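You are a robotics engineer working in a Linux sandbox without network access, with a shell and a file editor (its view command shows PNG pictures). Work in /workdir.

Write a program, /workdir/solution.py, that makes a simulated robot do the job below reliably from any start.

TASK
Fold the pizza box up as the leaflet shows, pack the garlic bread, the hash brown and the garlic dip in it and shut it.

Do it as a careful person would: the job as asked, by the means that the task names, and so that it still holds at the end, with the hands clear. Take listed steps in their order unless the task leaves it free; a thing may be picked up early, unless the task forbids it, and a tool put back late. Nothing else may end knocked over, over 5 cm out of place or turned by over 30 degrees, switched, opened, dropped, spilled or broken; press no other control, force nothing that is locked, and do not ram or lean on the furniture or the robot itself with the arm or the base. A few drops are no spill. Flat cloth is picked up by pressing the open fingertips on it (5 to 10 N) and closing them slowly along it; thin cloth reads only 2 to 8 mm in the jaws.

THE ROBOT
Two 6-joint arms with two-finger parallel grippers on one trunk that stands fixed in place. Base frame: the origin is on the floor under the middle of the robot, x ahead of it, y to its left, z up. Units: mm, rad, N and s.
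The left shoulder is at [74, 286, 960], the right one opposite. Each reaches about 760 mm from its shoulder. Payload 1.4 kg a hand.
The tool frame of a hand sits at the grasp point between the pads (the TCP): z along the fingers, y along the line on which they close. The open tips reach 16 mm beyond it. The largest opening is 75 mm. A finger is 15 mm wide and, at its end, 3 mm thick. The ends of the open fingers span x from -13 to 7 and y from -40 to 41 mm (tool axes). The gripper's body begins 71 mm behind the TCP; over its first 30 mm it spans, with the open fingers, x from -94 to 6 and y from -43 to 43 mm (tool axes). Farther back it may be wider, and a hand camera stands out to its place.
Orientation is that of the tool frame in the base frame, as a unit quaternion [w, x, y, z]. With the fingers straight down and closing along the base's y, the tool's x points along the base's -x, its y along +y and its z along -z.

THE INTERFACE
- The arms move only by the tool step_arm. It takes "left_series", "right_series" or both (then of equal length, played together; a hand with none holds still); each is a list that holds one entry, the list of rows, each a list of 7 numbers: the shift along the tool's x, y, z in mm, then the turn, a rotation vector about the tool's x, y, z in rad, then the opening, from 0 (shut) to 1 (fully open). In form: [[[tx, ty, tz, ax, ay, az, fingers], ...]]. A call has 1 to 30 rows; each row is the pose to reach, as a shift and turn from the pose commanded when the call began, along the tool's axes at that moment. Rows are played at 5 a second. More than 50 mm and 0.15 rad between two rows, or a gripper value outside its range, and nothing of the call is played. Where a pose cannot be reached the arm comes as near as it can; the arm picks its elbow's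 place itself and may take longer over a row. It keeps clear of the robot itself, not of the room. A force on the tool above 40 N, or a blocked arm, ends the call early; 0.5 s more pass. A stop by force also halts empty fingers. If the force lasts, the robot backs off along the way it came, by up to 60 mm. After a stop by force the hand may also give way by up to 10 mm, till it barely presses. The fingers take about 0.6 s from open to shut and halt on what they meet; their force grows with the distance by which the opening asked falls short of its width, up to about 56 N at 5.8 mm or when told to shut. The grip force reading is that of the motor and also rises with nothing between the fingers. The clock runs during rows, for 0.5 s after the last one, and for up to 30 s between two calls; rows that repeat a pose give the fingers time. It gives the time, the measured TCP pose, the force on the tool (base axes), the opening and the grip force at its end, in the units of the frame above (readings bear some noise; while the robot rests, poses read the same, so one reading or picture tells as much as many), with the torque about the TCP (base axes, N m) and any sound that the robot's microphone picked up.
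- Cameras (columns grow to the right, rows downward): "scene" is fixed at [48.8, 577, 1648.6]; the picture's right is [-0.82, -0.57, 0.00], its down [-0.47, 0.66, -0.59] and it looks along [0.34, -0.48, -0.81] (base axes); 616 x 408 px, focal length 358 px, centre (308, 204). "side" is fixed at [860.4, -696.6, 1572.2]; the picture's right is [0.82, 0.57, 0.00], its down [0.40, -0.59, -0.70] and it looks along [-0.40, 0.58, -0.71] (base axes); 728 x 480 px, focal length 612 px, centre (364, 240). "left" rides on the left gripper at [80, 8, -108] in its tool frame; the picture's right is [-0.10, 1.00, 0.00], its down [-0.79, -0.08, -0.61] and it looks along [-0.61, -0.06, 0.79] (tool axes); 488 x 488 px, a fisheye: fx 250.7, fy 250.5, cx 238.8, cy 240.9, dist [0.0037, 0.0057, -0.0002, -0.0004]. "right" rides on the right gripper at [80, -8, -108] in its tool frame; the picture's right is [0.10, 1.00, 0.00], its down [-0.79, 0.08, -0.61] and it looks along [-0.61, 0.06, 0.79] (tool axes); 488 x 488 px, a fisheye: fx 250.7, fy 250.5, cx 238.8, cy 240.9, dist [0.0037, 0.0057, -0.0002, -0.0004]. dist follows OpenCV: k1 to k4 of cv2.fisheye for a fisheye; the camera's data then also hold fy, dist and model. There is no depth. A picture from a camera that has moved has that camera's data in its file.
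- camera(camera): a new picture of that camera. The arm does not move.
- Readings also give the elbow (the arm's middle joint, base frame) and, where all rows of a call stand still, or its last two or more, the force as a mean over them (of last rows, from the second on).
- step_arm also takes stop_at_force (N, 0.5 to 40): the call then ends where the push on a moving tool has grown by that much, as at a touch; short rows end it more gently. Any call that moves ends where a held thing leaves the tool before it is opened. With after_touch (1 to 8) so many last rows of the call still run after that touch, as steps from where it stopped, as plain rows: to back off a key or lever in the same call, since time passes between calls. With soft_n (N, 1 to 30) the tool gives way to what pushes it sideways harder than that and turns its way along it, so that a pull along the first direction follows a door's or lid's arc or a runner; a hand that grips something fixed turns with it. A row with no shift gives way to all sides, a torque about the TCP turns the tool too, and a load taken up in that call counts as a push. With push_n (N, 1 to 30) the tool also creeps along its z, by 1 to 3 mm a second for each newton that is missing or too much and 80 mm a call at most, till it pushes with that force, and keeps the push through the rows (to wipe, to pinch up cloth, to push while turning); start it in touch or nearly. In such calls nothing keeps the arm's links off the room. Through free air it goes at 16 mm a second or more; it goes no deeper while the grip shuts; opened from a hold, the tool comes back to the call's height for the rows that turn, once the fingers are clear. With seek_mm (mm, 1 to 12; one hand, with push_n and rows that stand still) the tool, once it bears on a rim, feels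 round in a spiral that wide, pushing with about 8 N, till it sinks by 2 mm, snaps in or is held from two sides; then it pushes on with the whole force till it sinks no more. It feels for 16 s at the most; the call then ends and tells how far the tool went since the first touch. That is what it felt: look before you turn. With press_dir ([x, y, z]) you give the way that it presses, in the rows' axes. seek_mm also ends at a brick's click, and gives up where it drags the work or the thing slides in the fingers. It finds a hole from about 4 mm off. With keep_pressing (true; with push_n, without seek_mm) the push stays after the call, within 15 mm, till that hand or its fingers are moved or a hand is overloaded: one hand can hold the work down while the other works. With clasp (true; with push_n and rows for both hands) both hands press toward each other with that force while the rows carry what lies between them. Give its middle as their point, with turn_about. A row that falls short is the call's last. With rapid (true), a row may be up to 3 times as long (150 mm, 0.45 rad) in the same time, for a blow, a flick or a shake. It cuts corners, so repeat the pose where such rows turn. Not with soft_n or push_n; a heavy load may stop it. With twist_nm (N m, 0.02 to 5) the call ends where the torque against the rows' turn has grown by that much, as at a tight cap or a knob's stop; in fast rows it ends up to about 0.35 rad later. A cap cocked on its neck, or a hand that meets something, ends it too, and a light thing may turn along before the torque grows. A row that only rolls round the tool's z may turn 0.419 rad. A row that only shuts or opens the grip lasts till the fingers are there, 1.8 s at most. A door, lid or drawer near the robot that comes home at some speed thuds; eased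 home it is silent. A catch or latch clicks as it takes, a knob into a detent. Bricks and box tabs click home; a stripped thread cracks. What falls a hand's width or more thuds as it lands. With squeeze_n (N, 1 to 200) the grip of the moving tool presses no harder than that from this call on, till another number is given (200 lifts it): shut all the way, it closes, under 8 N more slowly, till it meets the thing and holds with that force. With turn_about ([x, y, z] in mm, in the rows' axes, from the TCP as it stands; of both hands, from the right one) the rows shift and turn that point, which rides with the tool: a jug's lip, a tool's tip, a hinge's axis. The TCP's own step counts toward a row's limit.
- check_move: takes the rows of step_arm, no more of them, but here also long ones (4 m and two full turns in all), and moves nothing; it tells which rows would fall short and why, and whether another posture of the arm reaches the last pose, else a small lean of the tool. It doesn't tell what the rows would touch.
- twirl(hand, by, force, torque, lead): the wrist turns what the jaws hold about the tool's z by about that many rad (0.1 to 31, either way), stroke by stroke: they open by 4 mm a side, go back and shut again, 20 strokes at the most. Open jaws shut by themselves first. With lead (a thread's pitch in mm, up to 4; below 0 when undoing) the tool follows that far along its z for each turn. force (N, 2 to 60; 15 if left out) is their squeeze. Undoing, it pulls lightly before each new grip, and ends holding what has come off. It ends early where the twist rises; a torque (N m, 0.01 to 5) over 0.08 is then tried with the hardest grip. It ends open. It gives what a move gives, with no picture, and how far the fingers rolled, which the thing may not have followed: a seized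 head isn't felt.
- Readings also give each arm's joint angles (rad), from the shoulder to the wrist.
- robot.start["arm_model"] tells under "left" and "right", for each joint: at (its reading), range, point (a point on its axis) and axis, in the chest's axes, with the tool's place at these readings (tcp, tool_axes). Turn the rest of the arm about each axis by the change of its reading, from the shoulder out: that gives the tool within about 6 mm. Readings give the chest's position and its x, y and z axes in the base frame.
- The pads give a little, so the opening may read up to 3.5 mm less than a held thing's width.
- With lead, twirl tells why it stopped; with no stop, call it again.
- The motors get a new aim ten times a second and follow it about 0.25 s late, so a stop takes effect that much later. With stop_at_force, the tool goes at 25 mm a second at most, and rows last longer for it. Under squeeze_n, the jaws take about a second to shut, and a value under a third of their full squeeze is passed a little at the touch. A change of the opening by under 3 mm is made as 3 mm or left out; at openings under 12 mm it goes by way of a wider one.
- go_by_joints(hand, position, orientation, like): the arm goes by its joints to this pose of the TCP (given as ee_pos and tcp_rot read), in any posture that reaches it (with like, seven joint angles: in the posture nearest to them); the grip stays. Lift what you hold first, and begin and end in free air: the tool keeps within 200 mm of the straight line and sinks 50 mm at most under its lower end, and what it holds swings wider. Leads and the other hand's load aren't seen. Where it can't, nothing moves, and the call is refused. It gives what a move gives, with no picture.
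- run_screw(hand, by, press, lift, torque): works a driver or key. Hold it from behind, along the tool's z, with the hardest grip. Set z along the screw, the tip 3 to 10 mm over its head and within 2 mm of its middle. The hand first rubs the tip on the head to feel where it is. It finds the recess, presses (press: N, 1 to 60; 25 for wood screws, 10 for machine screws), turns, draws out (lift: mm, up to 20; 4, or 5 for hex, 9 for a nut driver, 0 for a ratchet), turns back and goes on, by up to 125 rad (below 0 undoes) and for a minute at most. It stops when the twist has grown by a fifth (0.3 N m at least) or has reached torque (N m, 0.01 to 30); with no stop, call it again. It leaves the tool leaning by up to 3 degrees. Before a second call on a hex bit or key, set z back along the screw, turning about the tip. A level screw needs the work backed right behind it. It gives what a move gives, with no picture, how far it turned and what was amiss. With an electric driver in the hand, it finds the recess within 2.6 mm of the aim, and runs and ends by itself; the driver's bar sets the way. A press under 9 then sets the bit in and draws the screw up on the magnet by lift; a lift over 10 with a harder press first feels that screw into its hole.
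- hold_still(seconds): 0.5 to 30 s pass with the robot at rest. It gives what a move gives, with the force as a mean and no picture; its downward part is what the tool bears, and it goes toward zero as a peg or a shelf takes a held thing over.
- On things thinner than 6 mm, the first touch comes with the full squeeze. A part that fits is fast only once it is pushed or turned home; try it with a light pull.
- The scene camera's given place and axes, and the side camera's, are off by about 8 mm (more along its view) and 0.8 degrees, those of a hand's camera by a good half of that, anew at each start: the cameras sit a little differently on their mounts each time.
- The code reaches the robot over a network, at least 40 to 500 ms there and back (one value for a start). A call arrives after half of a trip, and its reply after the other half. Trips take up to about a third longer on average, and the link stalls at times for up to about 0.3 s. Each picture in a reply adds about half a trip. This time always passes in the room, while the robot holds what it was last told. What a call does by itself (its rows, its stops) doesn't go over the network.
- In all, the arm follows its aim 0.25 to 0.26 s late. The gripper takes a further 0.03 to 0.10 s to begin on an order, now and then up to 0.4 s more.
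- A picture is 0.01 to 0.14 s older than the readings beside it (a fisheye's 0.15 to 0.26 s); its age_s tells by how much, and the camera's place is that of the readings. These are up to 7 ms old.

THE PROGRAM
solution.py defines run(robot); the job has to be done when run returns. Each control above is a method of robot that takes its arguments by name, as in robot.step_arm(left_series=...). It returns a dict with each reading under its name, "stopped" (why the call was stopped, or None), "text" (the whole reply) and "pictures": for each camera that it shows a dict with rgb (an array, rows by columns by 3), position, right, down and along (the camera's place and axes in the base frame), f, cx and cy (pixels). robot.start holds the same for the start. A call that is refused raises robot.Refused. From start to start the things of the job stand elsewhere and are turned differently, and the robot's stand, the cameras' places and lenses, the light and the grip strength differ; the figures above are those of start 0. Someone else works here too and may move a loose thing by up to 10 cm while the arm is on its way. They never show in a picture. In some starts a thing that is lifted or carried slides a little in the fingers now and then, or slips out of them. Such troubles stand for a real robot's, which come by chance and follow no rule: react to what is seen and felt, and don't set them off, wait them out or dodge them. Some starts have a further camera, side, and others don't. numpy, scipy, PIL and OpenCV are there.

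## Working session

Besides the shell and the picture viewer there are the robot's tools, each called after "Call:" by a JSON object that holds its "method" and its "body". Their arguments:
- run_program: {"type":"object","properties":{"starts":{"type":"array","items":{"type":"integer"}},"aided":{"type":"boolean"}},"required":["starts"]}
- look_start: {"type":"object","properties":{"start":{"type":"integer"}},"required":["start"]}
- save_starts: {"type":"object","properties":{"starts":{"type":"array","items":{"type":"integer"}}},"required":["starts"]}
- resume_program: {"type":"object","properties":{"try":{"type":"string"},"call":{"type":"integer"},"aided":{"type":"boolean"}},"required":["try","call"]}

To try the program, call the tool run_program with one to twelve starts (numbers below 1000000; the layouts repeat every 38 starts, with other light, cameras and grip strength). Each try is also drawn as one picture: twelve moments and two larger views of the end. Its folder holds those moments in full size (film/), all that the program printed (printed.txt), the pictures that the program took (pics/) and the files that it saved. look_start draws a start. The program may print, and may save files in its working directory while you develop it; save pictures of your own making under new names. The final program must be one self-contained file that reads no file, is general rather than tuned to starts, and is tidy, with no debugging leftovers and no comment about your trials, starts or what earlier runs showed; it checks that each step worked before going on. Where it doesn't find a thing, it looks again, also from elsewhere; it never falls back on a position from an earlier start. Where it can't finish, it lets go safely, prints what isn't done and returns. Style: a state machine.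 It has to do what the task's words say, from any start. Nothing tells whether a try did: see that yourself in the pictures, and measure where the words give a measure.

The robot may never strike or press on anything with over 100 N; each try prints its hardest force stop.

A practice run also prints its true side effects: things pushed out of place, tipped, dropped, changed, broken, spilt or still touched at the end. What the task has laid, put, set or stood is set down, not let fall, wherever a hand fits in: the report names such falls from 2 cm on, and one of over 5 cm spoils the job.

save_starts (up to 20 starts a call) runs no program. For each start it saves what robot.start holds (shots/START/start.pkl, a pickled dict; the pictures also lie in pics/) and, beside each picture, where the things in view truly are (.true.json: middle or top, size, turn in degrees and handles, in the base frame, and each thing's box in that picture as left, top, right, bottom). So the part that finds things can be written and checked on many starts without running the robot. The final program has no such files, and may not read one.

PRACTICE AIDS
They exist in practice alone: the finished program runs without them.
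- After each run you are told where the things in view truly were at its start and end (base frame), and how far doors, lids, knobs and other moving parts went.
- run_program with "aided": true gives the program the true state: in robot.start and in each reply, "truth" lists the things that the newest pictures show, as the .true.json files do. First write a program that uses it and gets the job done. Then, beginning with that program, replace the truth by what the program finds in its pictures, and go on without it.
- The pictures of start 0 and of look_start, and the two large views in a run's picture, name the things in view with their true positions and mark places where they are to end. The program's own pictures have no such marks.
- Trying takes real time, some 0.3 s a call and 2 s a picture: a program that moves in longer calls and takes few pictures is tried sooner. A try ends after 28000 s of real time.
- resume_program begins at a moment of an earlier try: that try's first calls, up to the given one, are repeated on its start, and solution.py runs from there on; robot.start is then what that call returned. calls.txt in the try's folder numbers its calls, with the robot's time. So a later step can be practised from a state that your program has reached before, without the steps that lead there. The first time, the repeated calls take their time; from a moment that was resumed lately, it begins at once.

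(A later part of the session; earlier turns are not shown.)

Call:
{"method": "run_program", "body": {"starts": [35,0,3,8], "aided": true}}

```text
start 35: the program crashed; ended at 55 s after 30 calls; force stops 0; side effects: none; picture: runs/061_start35/film.png
truly, at the start (base frame, mm): pizza box middle [405.0, 235.0, 741.0], turned -11.0 degrees; garlic bread middle [444.0, -226.0, 760.0], turned -170.0 degrees; pizza box inside top [406.0, 237.0, 743.0], turned -11.0 degrees; hash brown middle [444.0, -136.0, 759.0], turned -180.0 degrees; garlic dip middle [415.0, -56.0, 764.0], turned -162.0 degrees; pizza box left front ear middle [257.0, 129.0, 741.0], turned to -0.0 degrees (shut 90.0, open 0.0); pizza box front wall middle [380.0, 107.0, 741.0], turned to -0.0 degrees (shut 90.0, open 0.0); pizza box wall top middle [375.0, 80.0, 741.0], turned to 0.0 degrees (shut 90.0, open 0.0); pizza box inner wall middle [370.0, 53.0, 741.0], turned to 0.0 degrees (shut 90.0, open 0.0); pizza box left side middle [282.0, 259.0, 741.0], turned to 0.0 degrees (shut 90.0, open 0.0); pizza box right front ear middle [503.0, 81.0, 741.0], turned to -0.0 degrees (shut 90.0, open 0.0); order board middle [435.0, -142.0, 745.0], turned -174.0 degrees; pizza box right side middle [529.0, 211.0, 741.0], turned to 0.0 degrees (shut 90.0, open 0.0); pizza box left back ear middle [307.0, 387.0, 741.0], turned to 0.0 degrees (shut 90.0, open 0.0); pizza box back wall middle [431.0, 363.0, 741.0], turned to -0.0 degrees (shut 90.0, open 0.0); pizza box right back ear middle [554.0, 339.0, 741.0], turned to 0.0 degrees (shut 90.0, open 0.0)
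truly, at the end (base frame, mm): pizza box middle [405.0, 235.0, 741.0], turned -11.0 degrees; garlic bread middle [444.0, -226.0, 760.0], turned -170.0 degrees; pizza box inside top [406.0, 237.0, 743.0], turned -11.0 degrees; hash brown middle [444.0, -136.0, 759.0], turned -180.0 degrees; garlic dip middle [415.0, -56.0, 764.0], turned -162.0 degrees; pizza box left lid wing middle [341.0, 512.0, 741.0], turned to 0.0 degrees (shut 90.0, open 0.0); pizza box left back ear middle [307.0, 387.0, 741.0], turned to 0.0 degrees (shut 90.0, open 0.0); order board middle [435.0, -142.0, 745.0], turned -174.0 degrees; pizza box lid middle [455.0, 486.0, 741.0], turned to 0.0 degrees (shut 90.0, open 0.0); pizza box back wall middle [431.0, 363.0, 741.0], turned to -0.0 degrees (shut 90.0, open 0.0); pizza box left side middle [282.0, 259.0, 741.0], turned to 0.0 degrees (shut 90.0, open 0.0); pizza box lid flap middle [478.0, 605.0, 741.0], turned to 0.0 degrees (shut 90.0, open 0.0); pizza box inner wall middle [370.0, 53.0, 741.0], turned to 0.0 degrees (shut 90.0, open 0.0); pizza box right lid wing middle [569.0, 467.0, 741.0], turned to 0.0 degrees (shut 90.0, open 0.0); pizza box right back ear middle [554.0, 339.0, 741.0], turned to 0.0 degrees (shut 90.0, open 0.0); pizza box wall top middle [375.0, 80.0, 741.0], turned to 0.0 degrees (shut 90.0, open 0.0)
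truly, parts that move: pizza box left front ear turns from 90 (shut) to 0 (open) degrees: -0 at the start, -0 to -0 on the way, -0 at the end; pizza box front wall turns from 90 (shut) to 0 (open) degrees: -0 at the start, -0 to -0 on the way, -0 at the end; pizza box wall top turns from 90 (shut) to 0 (open) degrees: 0 at the start, 0 to 0 on the way, 0 at the end; pizza box inner wall turns from 90 (shut) to 0 (open) degrees: 0 at the start, 0 to 0 on the way, 0 at the end; pizza box left side turns from 90 (shut) to 0 (open) degrees: 0 at the start, 0 to 0 on the way, 0 at the end; pizza box right front ear turns from 90 (shut) to 0 (open) degrees: -0 at the start, -0 to -0 on the way, -0 at the end; pizza box right side turns from 90 (shut) to 0 (open) degrees: 0 at the start, 0 to 0 on the way, 0 at the end; pizza box left back ear turns from 90 (shut) to 0 (open) degrees: 0 at the start, 0 to 0 on the way, 0 at the end
Traceback (most recent call last):
  File "solution.py", line 2423, in run
    job.run(); job.hands.picture('scene'); spy.say('END t=%.0f'%spy.t,spy.show(),*[apply(inverse(placed(at(*spy.place()[:3]))),spy.truth[k]['centre']) for k in FOODS if k in spy.truth])
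    ~~~~~~~^^
  File "solution.py", line 2322, in run
    state = self.advance(state)
  File "solution.py", line 2375, in <lambda>
    def deco(f): old=getattr(cls,name); setattr(cls,name,lambda self,*a,**k:f(old,self,*a,**k))
                                                                            ~^^^^^^^^^^^^^^^^^
  File "solution.py", line 2409, in _
    spy.say(f'== {state} #{job.attempts[state]+1:.0f} @{spy.n} t={spy.t:.0f}'); after=old(job,state); spy.say('   ->',spy.show()); spy.save(); return after
                                                                                      ~~~^^^^^^^^^^^
  File "solution.py", line 2308, in advance
    step.run()
    ~~~~~~~~^^
  File "solution.py", line 1357, in run
    option = self.prepare()
  File "solution.py", line 1347, in prepare
    choice = self.choose(moving)
  File "solution.py", line 2375, in <lambda>
    def deco(f): old=getattr(cls,name); setattr(cls,name,lambda self,*a,**k:f(old,self,*a,**k))
                                                                            ~^^^^^^^^^^^^^^^^^
  File "solution.py", line 2389, in _
    spy.depth=getattr(spy,'depth',0)+1; t=time.time()
              ~~~~~~~~~~~~~~~~~~~~~~^~
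TypeError: unsupported operand type(s) for +: 'function' and 'int'

start 0: the program crashed; ended at 49 s after 30 calls; force stops 0; side effects: none; picture: runs/061_start0/film.png
truly, at the start (base frame, mm): pizza box middle [433.0, 95.0, 741.0], turned 11.0 degrees; garlic bread middle [609.0, -292.0, 760.0], turned -103.0 degrees; pizza box inside top [432.0, 97.0, 743.0], turned 11.0 degrees; hash brown middle [526.0, -255.0, 759.0], turned -113.0 degrees; garlic dip middle [441.0, -250.0, 764.0], turned -95.0 degrees; pizza box left side middle [309.0, 70.0, 741.0], turned to 0.0 degrees (shut 90.0, open 0.0); pizza box left front ear middle [336.0, -59.0, 741.0], turned to -0.0 degrees (shut 90.0, open 0.0); pizza box left back ear middle [284.0, 198.0, 741.0], turned to 0.0 degrees (shut 90.0, open 0.0); pizza box front wall middle [458.0, -33.0, 741.0], turned to -0.0 degrees (shut 90.0, open 0.0); pizza box wall top middle [464.0, -60.0, 741.0], turned to 0.0 degrees (shut 90.0, open 0.0); pizza box back wall middle [407.0, 223.0, 741.0], turned to -0.0 degrees (shut 90.0, open 0.0); pizza box inner wall middle [469.0, -86.0, 741.0], turned to 0.0 degrees (shut 90.0, open 0.0); pizza box left lid wing middle [268.0, 327.0, 741.0], turned to 0.0 degrees (shut 90.0, open 0.0); pizza box right side middle [556.0, 120.0, 741.0], turned to 0.0 degrees (shut 90.0, open 0.0); pizza box right front ear middle [582.0, -10.0, 741.0], turned to 0.0 degrees (shut 90.0, open 0.0); pizza box lid middle [382.0, 347.0, 741.0], turned to 0.0 degrees (shut 90.0, open 0.0)
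truly, at the end (base frame, mm): pizza box middle [433.0, 95.0, 741.0], turned 11.0 degrees; garlic bread middle [609.0, -292.0, 760.0], turned -103.0 degrees; pizza box inside top [432.0, 97.0, 743.0], turned 11.0 degrees; hash brown middle [526.0, -255.0, 759.0], turned -113.0 degrees; garlic dip middle [441.0, -250.0, 764.0], turned -95.0 degrees; pizza box lid flap middle [358.0, 465.0, 741.0], turned to 0.0 degrees (shut 90.0, open 0.0); order board middle [528.0, -266.0, 745.0], turned -107.0 degrees; pizza box left lid wing middle [268.0, 327.0, 741.0], turned to 0.0 degrees (shut 90.0, open 0.0); pizza box inner wall middle [469.0, -86.0, 741.0], turned to 0.0 degrees (shut 90.0, open 0.0); pizza box lid middle [382.0, 347.0, 741.0], turned to 0.0 degrees (shut 90.0, open 0.0); pizza box wall top middle [464.0, -60.0, 741.0], turned to 0.0 degrees (shut 90.0, open 0.0); pizza box left front ear middle [336.0, -59.0, 741.0], turned to -0.0 degrees (shut 90.0, open 0.0); pizza box front wall middle [458.0, -33.0, 741.0], turned to -0.0 degrees (shut 90.0, open 0.0); pizza box right lid wing middle [495.0, 373.0, 741.0], turned to 0.0 degrees (shut 90.0, open 0.0); pizza box left back ear middle [284.0, 198.0, 741.0], turned to 0.0 degrees (shut 90.0, open 0.0); pizza box right front ear middle [582.0, -10.0, 741.0], turned to 0.0 degrees (shut 90.0, open 0.0)
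truly, parts that move: pizza box left side turns from 90 (shut) to 0 (open) degrees: 0 at the start, 0 to 0 on the way, 0 at the end; pizza box left front ear turns from 90 (shut) to 0 (open) degrees: -0 at the start, -0 to -0 on the way, -0 at the end; pizza box left back ear turns from 90 (shut) to 0 (open) degrees: 0 at the start, 0 to 0 on the way, 0 at the end; pizza box front wall turns from 90 (shut) to 0 (open) degrees: -0 at the start, -0 to -0 on the way, -0 at the end; pizza box wall top turns from 90 (shut) to 0 (open) degrees: 0 at the start, 0 to 0 on the way, 0 at the end; pizza box back wall turns from 90 (shut) to 0 (open) degrees: -0 at the start, -0 to -0 on the way, -0 at the end; pizza box inner wall turns from 90 (shut) to 0 (open) degrees: 0 at the start, 0 to 0 on the way, 0 at the end; pizza box left lid wing turns from 90 (shut) to 0 (open) degrees: 0 at the start, 0 to 0 on the way, 0 at the end
Traceback (most recent call last):
  File "solution.py", line 2423, in run
    job.run(); job.hands.picture('scene'); spy.say('END t=%.0f'%spy.t,spy.show(),*[apply(inverse(placed(at(*spy.place()[:3]))),spy.truth[k]['centre']) for k in FOODS if k in spy.truth])
    ~~~~~~~^^
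  File "solution.py", line 2322, in run
    state = self.advance(state)
  File "solution.py", line 2375, in <lambda>
    def deco(f): old=getattr(cls,name); setattr(cls,name,lambda self,*a,**k:f(old,self,*a,**k))
                                                                            ~^^^^^^^^^^^^^^^^^
  File "solution.py", line 2409, in _
    spy.say(f'== {state} #{job.attempts[state]+1:.0f} @{spy.n} t={spy.t:.0f}'); after=old(job,state); spy.say('   ->',spy.show()); spy.save(); return after
                                                                                      ~~~^^^^^^^^^^^
  File "solution.py", line 2308, in advance
    step.run()
    ~~~~~~~~^^
  File "solution.py", line 1357, in run
    option = self.prepare()
  File "solution.py", line 1347, in prepare
    choice = self.choose(moving)
  File "solution.py", line 2375, in <lambda>
    def deco(f): old=getattr(cls,name); setattr(cls,name,lambda self,*a,**k:f(old,self,*a,**k))
                                                                            ~^^^^^^^^^^^^^^^^^
  File "solution.py", line 2389, in _
    spy.depth=getattr(spy,'depth',0)+1; t=time.time()
              ~~~~~~~~~~~~~~~~~~~~~~^~
TypeError: unsupported operand type(s) for +: 'function' and 'int'

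start 3: the program crashed; ended at 59 s after 30 calls; force stops 0; side effects: none; picture: runs/061_start3/film.png
truly, at the start (base frame, mm): pizza box middle [490.0, 150.0, 741.0], turned 30.0 degrees; garlic bread middle [703.0, -275.0, 760.0], turned -115.0 degrees; pizza box inside top [489.0, 152.0, 743.0], turned 30.0 degrees; hash brown middle [629.0, -223.0, 759.0], turned -125.0 degrees; garlic dip middle [546.0, -201.0, 764.0], turned -107.0 degrees; pizza box left side middle [381.0, 88.0, 741.0], turned to 0.0 degrees (shut 90.0, open 0.0); pizza box left back ear middle [317.0, 201.0, 741.0], turned to 0.0 degrees (shut 90.0, open 0.0); pizza box back wall middle [425.0, 264.0, 741.0], turned to -0.0 degrees (shut 90.0, open 0.0); pizza box left front ear middle [446.0, -27.0, 741.0], turned to -0.0 degrees (shut 90.0, open 0.0); pizza box left lid wing middle [261.0, 319.0, 741.0], turned to 0.0 degrees (shut 90.0, open 0.0); pizza box front wall middle [554.0, 36.0, 741.0], turned to -0.0 degrees (shut 90.0, open 0.0); pizza box lid middle [363.0, 373.0, 741.0], turned to 0.0 degrees (shut 90.0, open 0.0); pizza box wall top middle [568.0, 13.0, 741.0], turned to 0.0 degrees (shut 90.0, open 0.0); pizza box inner wall middle [581.0, -11.0, 741.0], turned to 0.0 degrees (shut 90.0, open 0.0); pizza box right side middle [599.0, 212.0, 741.0], turned to 0.0 degrees (shut 90.0, open 0.0); pizza box right back ear middle [535.0, 325.0, 741.0], turned to 0.0 degrees (shut 90.0, open 0.0)
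truly, at the end (base frame, mm): pizza box middle [490.0, 150.0, 741.0], turned 30.0 degrees; garlic bread middle [703.0, -275.0, 760.0], turned -115.0 degrees; pizza box inside top [489.0, 152.0, 743.0], turned 30.0 degrees; hash brown middle [629.0, -223.0, 759.0], turned -125.0 degrees; garlic dip middle [546.0, -201.0, 764.0], turned -107.0 degrees; pizza box lid flap middle [304.0, 478.0, 741.0], turned to 0.0 degrees (shut 90.0, open 0.0); pizza box left lid wing middle [261.0, 319.0, 741.0], turned to 0.0 degrees (shut 90.0, open 0.0); pizza box lid middle [363.0, 373.0, 741.0], turned to 0.0 degrees (shut 90.0, open 0.0); order board middle [628.0, -234.0, 745.0], turned -119.0 degrees; pizza box right lid wing middle [463.0, 433.0, 741.0], turned to 0.0 degrees (shut 90.0, open 0.0); pizza box left front ear middle [446.0, -27.0, 741.0], turned to -0.0 degrees (shut 90.0, open 0.0); pizza box back wall middle [425.0, 264.0, 741.0], turned to -0.0 degrees (shut 90.0, open 0.0); pizza box left back ear middle [317.0, 201.0, 741.0], turned to 0.0 degrees (shut 90.0, open 0.0); pizza box inner wall middle [581.0, -11.0, 741.0], turned to 0.0 degrees (shut 90.0, open 0.0); pizza box wall top middle [568.0, 13.0, 741.0], turned to 0.0 degrees (shut 90.0, open 0.0); pizza box front wall middle [554.0, 36.0, 741.0], turned to -0.0 degrees (shut 90.0, open 0.0)
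truly, parts that move: pizza box left side turns from 90 (shut) to 0 (open) degrees: 0 at the start, 0 to 0 on the way, 0 at the end; pizza box left back ear turns from 90 (shut) to 0 (open) degrees: 0 at the start, 0 to 0 on the way, 0 at the end; pizza box back wall turns from 90 (shut) to 0 (open) degrees: -0 at the start, -0 to -0 on the way, -0 at the end; pizza box left front ear turns from 90 (shut) to 0 (open) degrees: -0 at the start, -0 to -0 on the way, -0 at the end; pizza box left lid wing turns from 90 (shut) to 0 (open) degrees: 0 at the start, 0 to 0 on the way, 0 at the end; pizza box front wall turns from 90 (shut) to 0 (open) degrees: -0 at the start, -0 to -0 on the way, -0 at the end; pizza box lid turns from 90 (shut) to 0 (open) degrees: 0 at the start, 0 to 0 on the way, 0 at the end; pizza box wall top turns from 90 (shut) to 0 (open) degrees: 0 at the start, 0 to 0 on the way, 0 at the end
Traceback (most recent call last):
  File "solution.py", line 2423, in run
    job.run(); job.hands.picture('scene'); spy.say('END t=%.0f'%spy.t,spy.show(),*[apply(inverse(placed(at(*spy.place()[:3]))),spy.truth[k]['centre']) for k in FOODS if k in spy.truth])
    ~~~~~~~^^
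  File "solution.py", line 2322, in run
    state = self.advance(state)
  File "solution.py", line 2375, in <lambda>
    def deco(f): old=getattr(cls,name); setattr(cls,name,lambda self,*a,**k:f(old,self,*a,**k))
                                                                            ~^^^^^^^^^^^^^^^^^
  File "solution.py", line 2409, in _
    spy.say(f'== {state} #{job.attempts[state]+1:.0f} @{spy.n} t={spy.t:.0f}'); after=old(job,state); spy.say('   ->',spy.show()); spy.save(); return after
                                                                                      ~~~^^^^^^^^^^^
  File "solution.py", line 2308, in advance
    step.run()
    ~~~~~~~~^^
  File "solution.py", line 1357, in run
    option = self.prepare()
  File "solution.py", line 1347, in prepare
    choice = self.choose(moving)
  File "solution.py", line 2375, in <lambda>
    def deco(f): old=getattr(cls,name); setattr(cls,name,lambda self,*a,**k:f(old,self,*a,**k))
                                                                            ~^^^^^^^^^^^^^^^^^
  File "solution.py", line 2389, in _
    spy.depth=getattr(spy,'depth',0)+1; t=time.time()
              ~~~~~~~~~~~~~~~~~~~~~~^~
TypeError: unsupported operand type(s) for +: 'function' and 'int'

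start 8: the program crashed; ended at 54 s after 34 calls; force stops 0; side effects: none; picture: runs/061_start8/film.png
truly, at the start (base frame, mm): pizza box middle [325.0, 158.0, 741.0], turned 28.0 degrees; garlic bread middle [404.0, -220.0, 760.0], turned -21.0 degrees; pizza box inside top [325.0, 159.0, 743.0], turned 28.0 degrees; hash brown middle [358.0, -298.0, 759.0], turned -31.0 degrees; garlic dip middle [341.0, -382.0, 764.0], turned -13.0 degrees; order board middle [369.0, -298.0, 745.0], turned -25.0 degrees; pizza box left front ear middle [276.0, -18.0, 741.0], turned to 0.0 degrees (shut 90.0, open 0.0); pizza box left side middle [214.0, 99.0, 741.0], turned to 0.0 degrees (shut 90.0, open 0.0); pizza box front wall middle [387.0, 42.0, 741.0], turned to -0.0 degrees (shut 90.0, open 0.0); pizza box wall top middle [399.0, 18.0, 741.0], turned to 0.0 degrees (shut 90.0, open 0.0); pizza box inner wall middle [412.0, -6.0, 741.0], turned to 0.0 degrees (shut 90.0, open 0.0); pizza box left back ear middle [154.0, 214.0, 741.0], turned to 0.0 degrees (shut 90.0, open 0.0); pizza box right front ear middle [498.0, 100.0, 741.0], turned to -0.0 degrees (shut 90.0, open 0.0); pizza box back wall middle [264.0, 273.0, 741.0], turned to -0.0 degrees (shut 90.0, open 0.0); pizza box right side middle [436.0, 217.0, 741.0], turned to 0.0 degrees (shut 90.0, open 0.0); pizza box right back ear middle [375.0, 332.0, 741.0], turned to 0.0 degrees (shut 90.0, open 0.0)
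truly, at the end (base frame, mm): pizza box middle [325.0, 158.0, 741.0], turned 28.0 degrees; garlic bread middle [404.0, -220.0, 760.0], turned -21.0 degrees; pizza box inside top [325.0, 159.0, 743.0], turned 28.0 degrees; hash brown middle [358.0, -298.0, 759.0], turned -31.0 degrees; garlic dip middle [341.0, -382.0, 764.0], turned -13.0 degrees; pizza box right lid wing middle [306.0, 442.0, 741.0], turned to 0.0 degrees (shut 90.0, open 0.0); pizza box lid flap middle [149.0, 491.0, 741.0], turned to 0.0 degrees (shut 90.0, open 0.0); order board middle [369.0, -298.0, 745.0], turned -25.0 degrees; pizza box lid middle [205.0, 384.0, 741.0], turned to 0.0 degrees (shut 90.0, open 0.0); pizza box left lid wing middle [101.0, 333.0, 741.0], turned to 0.0 degrees (shut 90.0, open 0.0); pizza box right back ear middle [375.0, 332.0, 741.0], turned to 0.0 degrees (shut 90.0, open 0.0); pizza box back wall middle [264.0, 273.0, 741.0], turned to -0.0 degrees (shut 90.0, open 0.0); pizza box left back ear middle [154.0, 214.0, 741.0], turned to 0.0 degrees (shut 90.0, open 0.0); pizza box right side middle [436.0, 217.0, 741.0], turned to 0.0 degrees (shut 90.0, open 0.0)
truly, parts that move: pizza box left front ear turns from 90 (shut) to 0 (open) degrees: 0 at the start, 0 to 0 on the way, 0 at the end; pizza box left side turns from 90 (shut) to 0 (open) degrees: 0 at the start, 0 to 0 on the way, 0 at the end; pizza box front wall turns from 90 (shut) to 0 (open) degrees: -0 at the start, -0 to -0 on the way, -0 at the end; pizza box wall top turns from 90 (shut) to 0 (open) degrees: 0 at the start, 0 to 0 on the way, 0 at the end; pizza box inner wall turns from 90 (shut) to 0 (open) degrees: 0 at the start, 0 to 0 on the way, 0 at the end; pizza box left back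 ear turns from 90 (shut) to 0 (open) degrees: 0 at the start, 0 to 0 on the way, 0 at the end; pizza box right front ear turns from 90 (shut) to 0 (open) degrees: -0 at the start, -0 to -0 on the way, -0 at the end; pizza box back wall turns from 90 (shut) to 0 (open) degrees: -0 at the start, -0 to -0 on the way, -0 at the end
Traceback (most recent call last):
  File "solution.py", line 2423, in run
    job.run(); job.hands.picture('scene'); spy.say('END t=%.0f'%spy.t,spy.show(),*[apply(inverse(placed(at(*spy.place()[:3]))),spy.truth[k]['centre']) for k in FOODS if k in spy.truth])
    ~~~~~~~^^
  File "solution.py", line 2322, in run
    state = self.advance(state)
  File "solution.py", line 2375, in <lambda>
    def deco(f): old=getattr(cls,name); setattr(cls,name,lambda self,*a,**k:f(old,self,*a,**k))
                                                                            ~^^^^^^^^^^^^^^^^^
  File "solution.py", line 2409, in _
    spy.say(f'== {state} #{job.attempts[state]+1:.0f} @{spy.n} t={spy.t:.0f}'); after=old(job,state); spy.say('   ->',spy.show()); spy.save(); return after
                                                                                      ~~~^^^^^^^^^^^
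  File "solution.py", line 2308, in advance
    step.run()
    ~~~~~~~~^^
  File "solution.py", line 1357, in run
    option = self.prepare()
  File "solution.py", line 1347, in prepare
    choice = self.choose(moving)
  File "solution.py", line 2375, in <lambda>
    def deco(f): old=getattr(cls,name); setattr(cls,name,lambda self,*a,**k:f(old,self,*a,**k))
                                                                            ~^^^^^^^^^^^^^^^^^
  File "solution.py", line 2389, in _
    spy.depth=getattr(spy,'depth',0)+1; t=time.time()
              ~~~~~~~~~~~~~~~~~~~~~~^~
TypeError: unsupported operand type(s) for +: 'function' and 'int'
```

```bash
cd /workdir && ls && wc -l src/*.py && cat dev/rig.py && cat dev/mk
```

```text
dev
old
pics
runs
shots
solution.py
src
start0
view
   113 src/a_geometry.py
   133 src/b_box.py
   236 src/c_vision.py
   159 src/d_arm.py
   141 src/e_belief.py
   103 src/f_robot.py
   121 src/g_space.py
    97 src/h_survey.py
   167 src/i_hands.py
   346 src/j_steps.py
   314 src/k_tray.py
   236 src/l_lid.py
   173 src/m_job.py
  2339 total


# ---------------- dev rig: only logs; the job does not use the truth ----------------
import pickle,os,time,zlib,base64,traceback
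np.set_printoptions(suppress=True,precision=1,linewidth=200)
TN={'left side':'side-','right side':'side+','left front ear':'front ear-','right front ear':'front ear+','left back ear':'back ear-','right back ear':'back ear+','front wall':'front','wall top':'top','inner wall':'inner','back wall':'back','lid':'lid','lid flap':'flap','left lid wing':'wing-','right lid wing':'wing+'}
SHORT=lambda k:k.replace('front ear','fe').replace('back ear','be').replace('side','s').replace('wing','w')
class Spy:
    def __init__(s,robot):
        s.r=robot; s.start=robot.start; s.Refused=robot.Refused; s.log=[]; s.truth={}; s.note(robot.start); s.n=0; s.job=None; s.snaps={}; s.lines=[]; s.looks=[]; s.t=robot.start.get('t',0); s.state=''
    def say(s,*a): s.lines.append(' '.join(map(str,a))); open('log.txt','a').write(s.lines[-1]+'\n')
    def snap(s,state):
        h=s.job.hands; d={k:v for k,v in vars(h).items() if k not in('robot','belief','chains','reply','room')}
        s.snaps[s.n]=pickle.dumps(dict(hands=d,belief={k:v for k,v in vars(h.belief).items() if k!='chains'},room={k:getattr(h.room,k) for k in('edge','leaflet','board','foods')},reply={k:v for k,v in h.reply.items() if k not in('pictures','truth')},truth=s.truth,model=s.model,state=state,attempts=dict(s.job.attempts)))
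    def note(s,r):
        s.fresh=set()
        for t in r.get('truth') or []: s.truth[t['name']]=t; s.fresh.add(t['name'])
    def __getattr__(s,name):
        def call(**kw):
            r=getattr(s.r,name)(**kw); s.note(r); s.n+=1; s.t=r.get('t',s.t)
            e=dict(n=s.n,name=name,kw=kw,reply={k:v for k,v in r.items() if k not in('pictures','truth')},true=dict(s.truth),state=s.state)
            for l in r['text'].split('\n'):
                if any(w in l for w in('click','thud','crack','heard','leant')): s.say('   SOUND @%d'%s.n,l[:100])
            if name=='step_arm':
                h='left' if 'left_series' in kw else 'right'; F=np.array(r[h+'_force'])
                if VERBOSE or np.linalg.norm(F)>30: s.say('     @%d %s %d rows w%.1f F'%(s.n,h,len(kw[h+'_series'][0]),r[h+'_gripper_width']),F,s.show())
            s.log.append(e); return r
        return call
    def folds(s): return {v:s.truth['pizza box '+k]['now'] for k,v in TN.items() if 'pizza box '+k in s.truth}
    def place(s): t=s.truth.get('pizza box'); return np.array([*t['centre'][:2],(t['yaw']+270)%360-270,t['tilt']]) if t else np.zeros(4)
    def show(s,names=None): return ' '.join(f'{SHORT(k)}={v:.0f}' for k,v in s.folds().items() if (k in names if names is not None else abs(v)>=2))+' box %.0f %.0f %.0f %.0f'%tuple(s.place())
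    def save(s): pickle.dump(dict(log=s.log,snaps=s.snaps,model=s.model,looks=s.looks),open('log.pkl','wb'))
VERBOSE=False; STOP_AT=None
def instrument(spy):
    def wrap(cls,name):
        def deco(f): old=getattr(cls,name); setattr(cls,name,lambda self,*a,**k:f(old,self,*a,**k))
        return deco
    @wrap(Hands,'recognise')
    def _(old,h,picture,guesses=()):
        b=h.belief; fits=[]; fit0=Belief.fit; prior=dict(state=b.state.copy(),cov=b.covariance.astype(np.float32),folds=dict(b.folds),doubts=dict(b.doubts))
        Belief.fit=lambda *a:(fits.append(fit0(*a)),fits[-1])[1]
        try: ok=old(h,picture,guesses)
        finally: Belief.fit=fit0
        f=max(fits,key=lambda f:f.score); T=spy.folds(); e=b.place()[:3]-spy.place()[:3]
        spy.looks.append(dict(n=spy.n,camera=picture.camera,angles=picture.angles,usable=np.packbits(picture.usable),guesses=list(guesses),ok=ok,share=f.share,count=f.count,true=T,place=spy.place(),held=h.grip is not None,after=dict(b.folds),err=e,**prior))
        off=' '.join('%s %.0f/%.0f'%(SHORT(k),b.folds[k],T[k]) for k in T if abs(b.folds[k]-T[k])>5)
        spy.say('   look @%d %s %s %.2f %d%s'%(spy.n,picture.camera,'ok' if ok else 'NO',f.share,f.count,' wide' if len(fits)>1+len(guesses) else ''),*((e,off) if T else ())); return ok
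    @wrap(Step,'choose')
    def _(old,step,moving=None):
        spy.depth=getattr(spy,'depth',0)+1; t=time.time()
        try: c=old(step,moving)
        finally: spy.depth-=1
        if not spy.depth:
            m=c and step.hands.margin(step.moments(step.belief.place() if c[1] is None else c[1],**c[0]),-99,step.obstacles())
            spy.say('   plan',type(step).__name__,*((*c[0].values(),'' if c[1] is None else 'at %s'%c[1][:4],'m%.0f'%m) if c else ('NONE',)),'%.0fs'%(time.time()-t) if time.time()-t>3 else '')
        return c
    @wrap(Body,'expect_width')
    def _(old,b,hand,low,high,what): spy.say('   width %s %.1f'%(what,b.width(hand)),b.load(hand)[:3],spy.show()); return old(b,hand,low,high,what)
    for cls in (Step,Survey):
        @wrap(cls,'recover')
        def _(old,step): spy.say('   FAIL',sys.exc_info()[1],'|',spy.show()); return old(step)
    @wrap(Job,'advance')
    def _(old,job,state):
        if job.steps[state].done():
            if state=='survey':
                r=job.hands.room; spy.say('   room',r.edge,None if r.leaflet is None else place_of(r.leaflet)[:3],place_of(r.board)[:3],*[(r.foods[k][:2,3]-spy.truth[k]['centre'][:2]) for k in r.foods if k in spy.truth])
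            return old(job,state)
        spy.snap(state); spy.state=state
        if state==STOP_AT: raise Failed('dev stop')
        spy.say(f'== {state} #{job.attempts[state]+1:.0f} @{spy.n} t={spy.t:.0f}'); after=old(job,state); spy.say('   ->',spy.show()); spy.save(); return after
import sys
def run(robot):
    spy=Spy(robot); instrument(spy)
    if 'RESUME' in globals():
        d=pickle.loads(zlib.decompress(base64.b64decode(RESUME[1]))); spy.n=RESUME[0]; spy.truth={**d['truth'],**spy.truth}; spy.model=d['model']
        def init(h,robot):
            vars(h).update(d['hands']); h.robot=robot; h.reply=d['reply']; h.chains={k:Chain(spy.model[k],np.array([0,0,960.])) for k in HANDS}
            h.belief=Belief(h.chains); vars(h.belief).update(d['belief']); h.room=Room(); vars(h.room).update(d['room']); h.room.update()
        Hands.__init__=init; job=Job(spy); job.attempts.update({k:v for k,v in d['attempts'].items() if k!=d['state']}); job.steps['survey'].finished=True
        first=job.advance; job.states=job.states[job.states.index(d['state']):]
    else: spy.model=robot.start['arm_model']; job=Job(spy)
    spy.job=job
    try:
        job.run(); job.hands.picture('scene'); spy.say('END t=%.0f'%spy.t,spy.show(),*[apply(inverse(placed(at(*spy.place()[:3]))),spy.truth[k]['centre']) for k in FOODS if k in spy.truth])
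    except Exception: spy.say('CRASH',traceback.format_exc()); raise
    finally: spy.save()
#!/bin/bash
# dev/mk final | dev/mk [-s "stop state"] [-v] [run call]
cd /workdir
if [ "$1" = final ]; then cat src/*.py > solution.py; exit; fi
cat src/*.py dev/rig.py > solution.py
while true; do case "$1" in
 -s) echo "STOP_AT='$2'" >> solution.py; shift 2;;
 -v) echo "VERBOSE=True" >> solution.py; shift;;
 -x) cat "$2" >> solution.py; shift 2;;
 *) break;; esac; done
if [ -n "$1" ]; then python3 - "$1" "$2" >> solution.py <<'P'
import sys,pickle,base64,zlib,glob
D=pickle.load(open(glob.glob(f'/workdir/runs/{sys.argv[1]}*/log.pkl')[0],'rb')); n=int(sys.argv[2])
print('RESUME=',(n,base64.b64encode(zlib.compress(D['snaps'][n]))))
P
fi
```

```bash
cd /workdir && cat src/a_*.py src/b_*.py
```

```text
import contextlib
import copy
import itertools
import math
import re
from collections import Counter, namedtuple
from functools import partial

import cv2
import numpy as np
from scipy.linalg import block_diag
from scipy.ndimage import gaussian_filter, map_coordinates, maximum_filter1d, uniform_filter1d
from scipy.optimize import least_squares
from scipy.spatial import ConvexHull, cKDTree
from scipy.spatial.transform import Rotation

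X, Y, Z = np.eye(3)
HANDS = ('left', 'right')


# --------------------------------------------------------------------------
# Geometry (mm; poses are 4 x 4 matrices)
# --------------------------------------------------------------------------

def unit(v):
    v = np.asarray(v, float)
    return v / np.linalg.norm(v, axis=-1, keepdims=True)


def sind(degrees):
    return math.sin(math.radians(degrees))


def cosd(degrees):
    return math.cos(math.radians(degrees))


def rotation(vector):
    return cv2.Rodrigues(np.asarray(vector, float))[0]


def rotation_vector(matrix):
    return Rotation.from_matrix(matrix).as_rotvec()


def turn(axis, degrees):
    return rotation(unit(axis) * math.radians(degrees))


def pose(position=(0, 0, 0), axes=None):
    result = np.eye(4)
    result[:3, 3] = position
    if axes is not None:
        result[:3, :3] = axes
    return result


def inverse(t):
    return pose(-t[:3, :3].T @ t[:3, 3], t[:3, :3].T)


def apply(t, points):
    return np.asarray(points, float) @ t[:3, :3].T + t[:3, 3]


def about(point, matrix):
    """The pose that turns space by `matrix` round `point`."""
    point = np.asarray(point, float)
    return pose(point - matrix @ point, matrix)


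def tool_axes(along, camera_side):
    """Tool axes with the fingers pointing `along` and x (the camera) toward `camera_side`."""
    z = unit(along)
    x = unit(np.asarray(camera_side, float) - z * (z @ camera_side))
    return np.column_stack([x, np.cross(z, x), z])


def blend(a, b, share):
    """The pose that lies `share` of the way from a to b."""
    swing = rotation(rotation_vector(a[:3, :3].T @ b[:3, :3]) * share)
    return pose(a[:3, 3] + share * (b[:3, 3] - a[:3, 3]), a[:3, :3] @ swing)


def gap(a, b):
    """Distance (mm) and angle (rad) between two poses."""
    return (np.linalg.norm(a[:3, 3] - b[:3, 3]),
            np.linalg.norm(rotation_vector(a[:3, :3].T @ b[:3, :3])))


def heading(t):
    return math.degrees(math.atan2(t[1, 0], t[0, 0]))


def backed(tool, distance):
    return tool @ pose([0, 0, -distance])


def raised(tool, height):
    return pose([0, 0, height]) @ tool


def lattice(xs, ys, zs):
    return np.stack(np.meshgrid(xs, ys, zs), -1).reshape(-1, 3).astype(float)


def shares(count):
    """So many even steps from 0 (left out) to 1."""
    return np.linspace(0, 1, math.ceil(max(count, 1)) + 1)[1:]


def mix(a, b, share):
    return a + (b - a) * min(share, 1)


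# --------------------------------------------------------------------------
# The box.  Its frame has the origin under the middle of the floor, u across
# the blank, v toward the lid and z up.  "-" and "+" name the sign of u.
# --------------------------------------------------------------------------

CARD = 3.0
SIDE_U, SIDE_EDGE_U, EAR_V = 101.5, 149.7, 103.2
FRONT_V, TOP_V, INNER_V, INNER_EDGE_V = -106.5, -154.5, -161.2, -207.0
BACK_V, LID_V, FLAP_V, FLAP_EDGE_V = 106.9, 154.7, 358.2, 398.5
WING_U, WING_EDGE_U = 97.2, 137.5
WALL = SIDE_EDGE_U - SIDE_U
SIGNS = {'-': -1, '+': 1}


class Panel:
    """One stiff piece of the blank: its parent, the crease to it, and its cut edges."""

    def __init__(self, parent, crease, cuts):
        self.parent = parent
        self.cuts = [np.array(cut, float) for cut in cuts]
        corners = np.vstack(self.cuts + ([crease] if crease else [])).astype(np.float32)
        self.hull = cv2.convexHull(corners)[:, 0].astype(float)
        self.middle = self.hull.mean(0)
        along = np.roll(self.hull, -1, 0) - self.hull
        self.normals = unit(np.column_stack([along[:, 1], -along[:, 0]]))
        self.offsets = (self.normals * self.hull).sum(1)
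        self.crease = None
        if crease:
            self.crease = np.array([[*end, CARD / 2] for end in crease])
            self.axis = unit(self.crease[1] - self.crease[0])
            if np.cross(self.axis, np.r_[self.middle, 0] - self.crease[0])[2] < 0:
                self.axis = -self.axis


def mirrored(points, sign):
    return [(sign * u, v) for u, v in points]


def both(points):
    return [mirrored(points, -1), mirrored(points, 1)]


def across(half, v):
    return [(-half, v), (half, v)]


def blank_panels():
    corners = [(SIDE_U, FRONT_V), (SIDE_U, -EAR_V)], [(SIDE_U, EAR_V), (SIDE_U, BACK_V)]
    tab = [(98.5, INNER_V), (96, INNER_EDGE_V), (74, INNER_EDGE_V), (72.5, -210.2),
           (40.5, -210.2), (39, INNER_EDGE_V), (0, INNER_EDGE_V)]
    panels = {
        'floor': Panel(None, None, both(corners[0]) + both(corners[1])),
        'front': Panel('floor', across(SIDE_U, FRONT_V), both([(103, FRONT_V), (103, TOP_V)])),
        'top': Panel('front', across(98.5, TOP_V), both([(98.5, TOP_V), (98.5, INNER_V)])),
        'inner': Panel('top', across(98.5, INNER_V), both(tab)),
        'back': Panel('floor', across(SIDE_U, BACK_V), both([(103, BACK_V), (103, LID_V)])),
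        'lid': Panel('back', across(WING_U, LID_V),
                     both([(WING_U, LID_V), (WING_U, 161)]) + both([(WING_U, 352), (WING_U, FLAP_V)])),
        'flap': Panel('lid', across(93, FLAP_V), both([(93, FLAP_V), (81.5, FLAP_EDGE_V), (0, FLAP_EDGE_V)])),
    }
    wing = [(WING_U, 161), (108, 165), (118, 173), (127, 185), (WING_EDGE_U, 205),
            (WING_EDGE_U, 337), (WING_U, 352)]
    for end, sign in SIGNS.items():
        panels['side' + end] = Panel('floor', mirrored([(SIDE_U, -EAR_V), (SIDE_U, EAR_V)], sign),
                                     [mirrored([(SIDE_EDGE_U, -EAR_V), (SIDE_EDGE_U, EAR_V)], sign)])
        for name, way, tip in (('front ear', -1, 162.7), ('back ear', 1, 158.3)):
            ear = [(105, way * EAR_V), (105, way * tip), (138.5, way * tip),
                   (148, way * (tip - 17)), (148, way * EAR_V)]
            panels[name + end] = Panel('side' + end, mirrored([ear[0], ear[-1]], sign), [mirrored(ear, sign)])
        panels['wing' + end] = Panel('lid', mirrored([wing[0], wing[-1]], sign), [mirrored(wing, sign)])
    return panels


PANELS = blank_panels()


def panel_pose(name, folds):
    """The pose that takes a panel's flat place to its folded place."""
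    panel = PANELS[name]
    if panel.parent is None:
        return np.eye(4)
    return panel_pose(panel.parent, folds) @ about(panel.crease[0], turn(panel.axis, folds.get(name, 0)))


def panel_poses(folds):
    return {name: panel_pose(name, folds) for name in PANELS}


def first_hits(poses, eye, targets):
    """Where the lines from the eye to the targets meet each panel (0 eye, 1 target, inf never)."""
    hits = np.full((len(PANELS), len(targets)), np.inf)
    for row, (name, panel) in enumerate(PANELS.items()):
        back = inverse(poses[name])
        start = apply(back, eye)
        way = apply(back, targets) - start
        with np.errstate(divide='ignore', invalid='ignore'):
            for face in (0, CARD):
                share = (face - start[2]) / way[:, 2]
                spot = start[:2] + share[:, None] * way[:, :2]
                inside = (share > 0) & (spot @ panel.normals.T <= panel.offsets).all(1)
                hits[row] = np.where(inside, np.minimum(share, hits[row]), hits[row])
    return hits


def line_marks(spacing=7.0):
    """Points along all cut edges and creases: panel, face, place, direction, outward normal.

    A crease shows on each face, -1 and 1; a cut edge, with face 0, shows where the card's outline is.
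    """
    marks = []

    def add(name, a, b, face):
        length = np.linalg.norm(b - a)
        along = (b - a) / length
        normal = np.array([along[1], -along[0]])
        normal *= np.sign(normal @ (a - PANELS[name].middle))
        count = int((length - 3) / spacing + 0.4)
        for k in range(count):
            place = a + along * (1.5 + (length - 3) * (k + 0.5) / count)
            marks.append((list(PANELS).index(name), face, [*place, CARD / 2], [*along, 0], [*normal, 0]))

    for name, panel in PANELS.items():
        for cut in panel.cuts:
            for a, b in zip(cut, cut[1:]):
                add(name, a, b, 0)
        for face in (-1, 1) if panel.parent else ():
            add(name, *panel.crease[:, :2], face)
    return [np.array(column) for column in zip(*marks)]


MARK_PANEL, MARK_FACE, MARK_PLACE, MARK_ALONG, MARK_OUT = line_marks()
```

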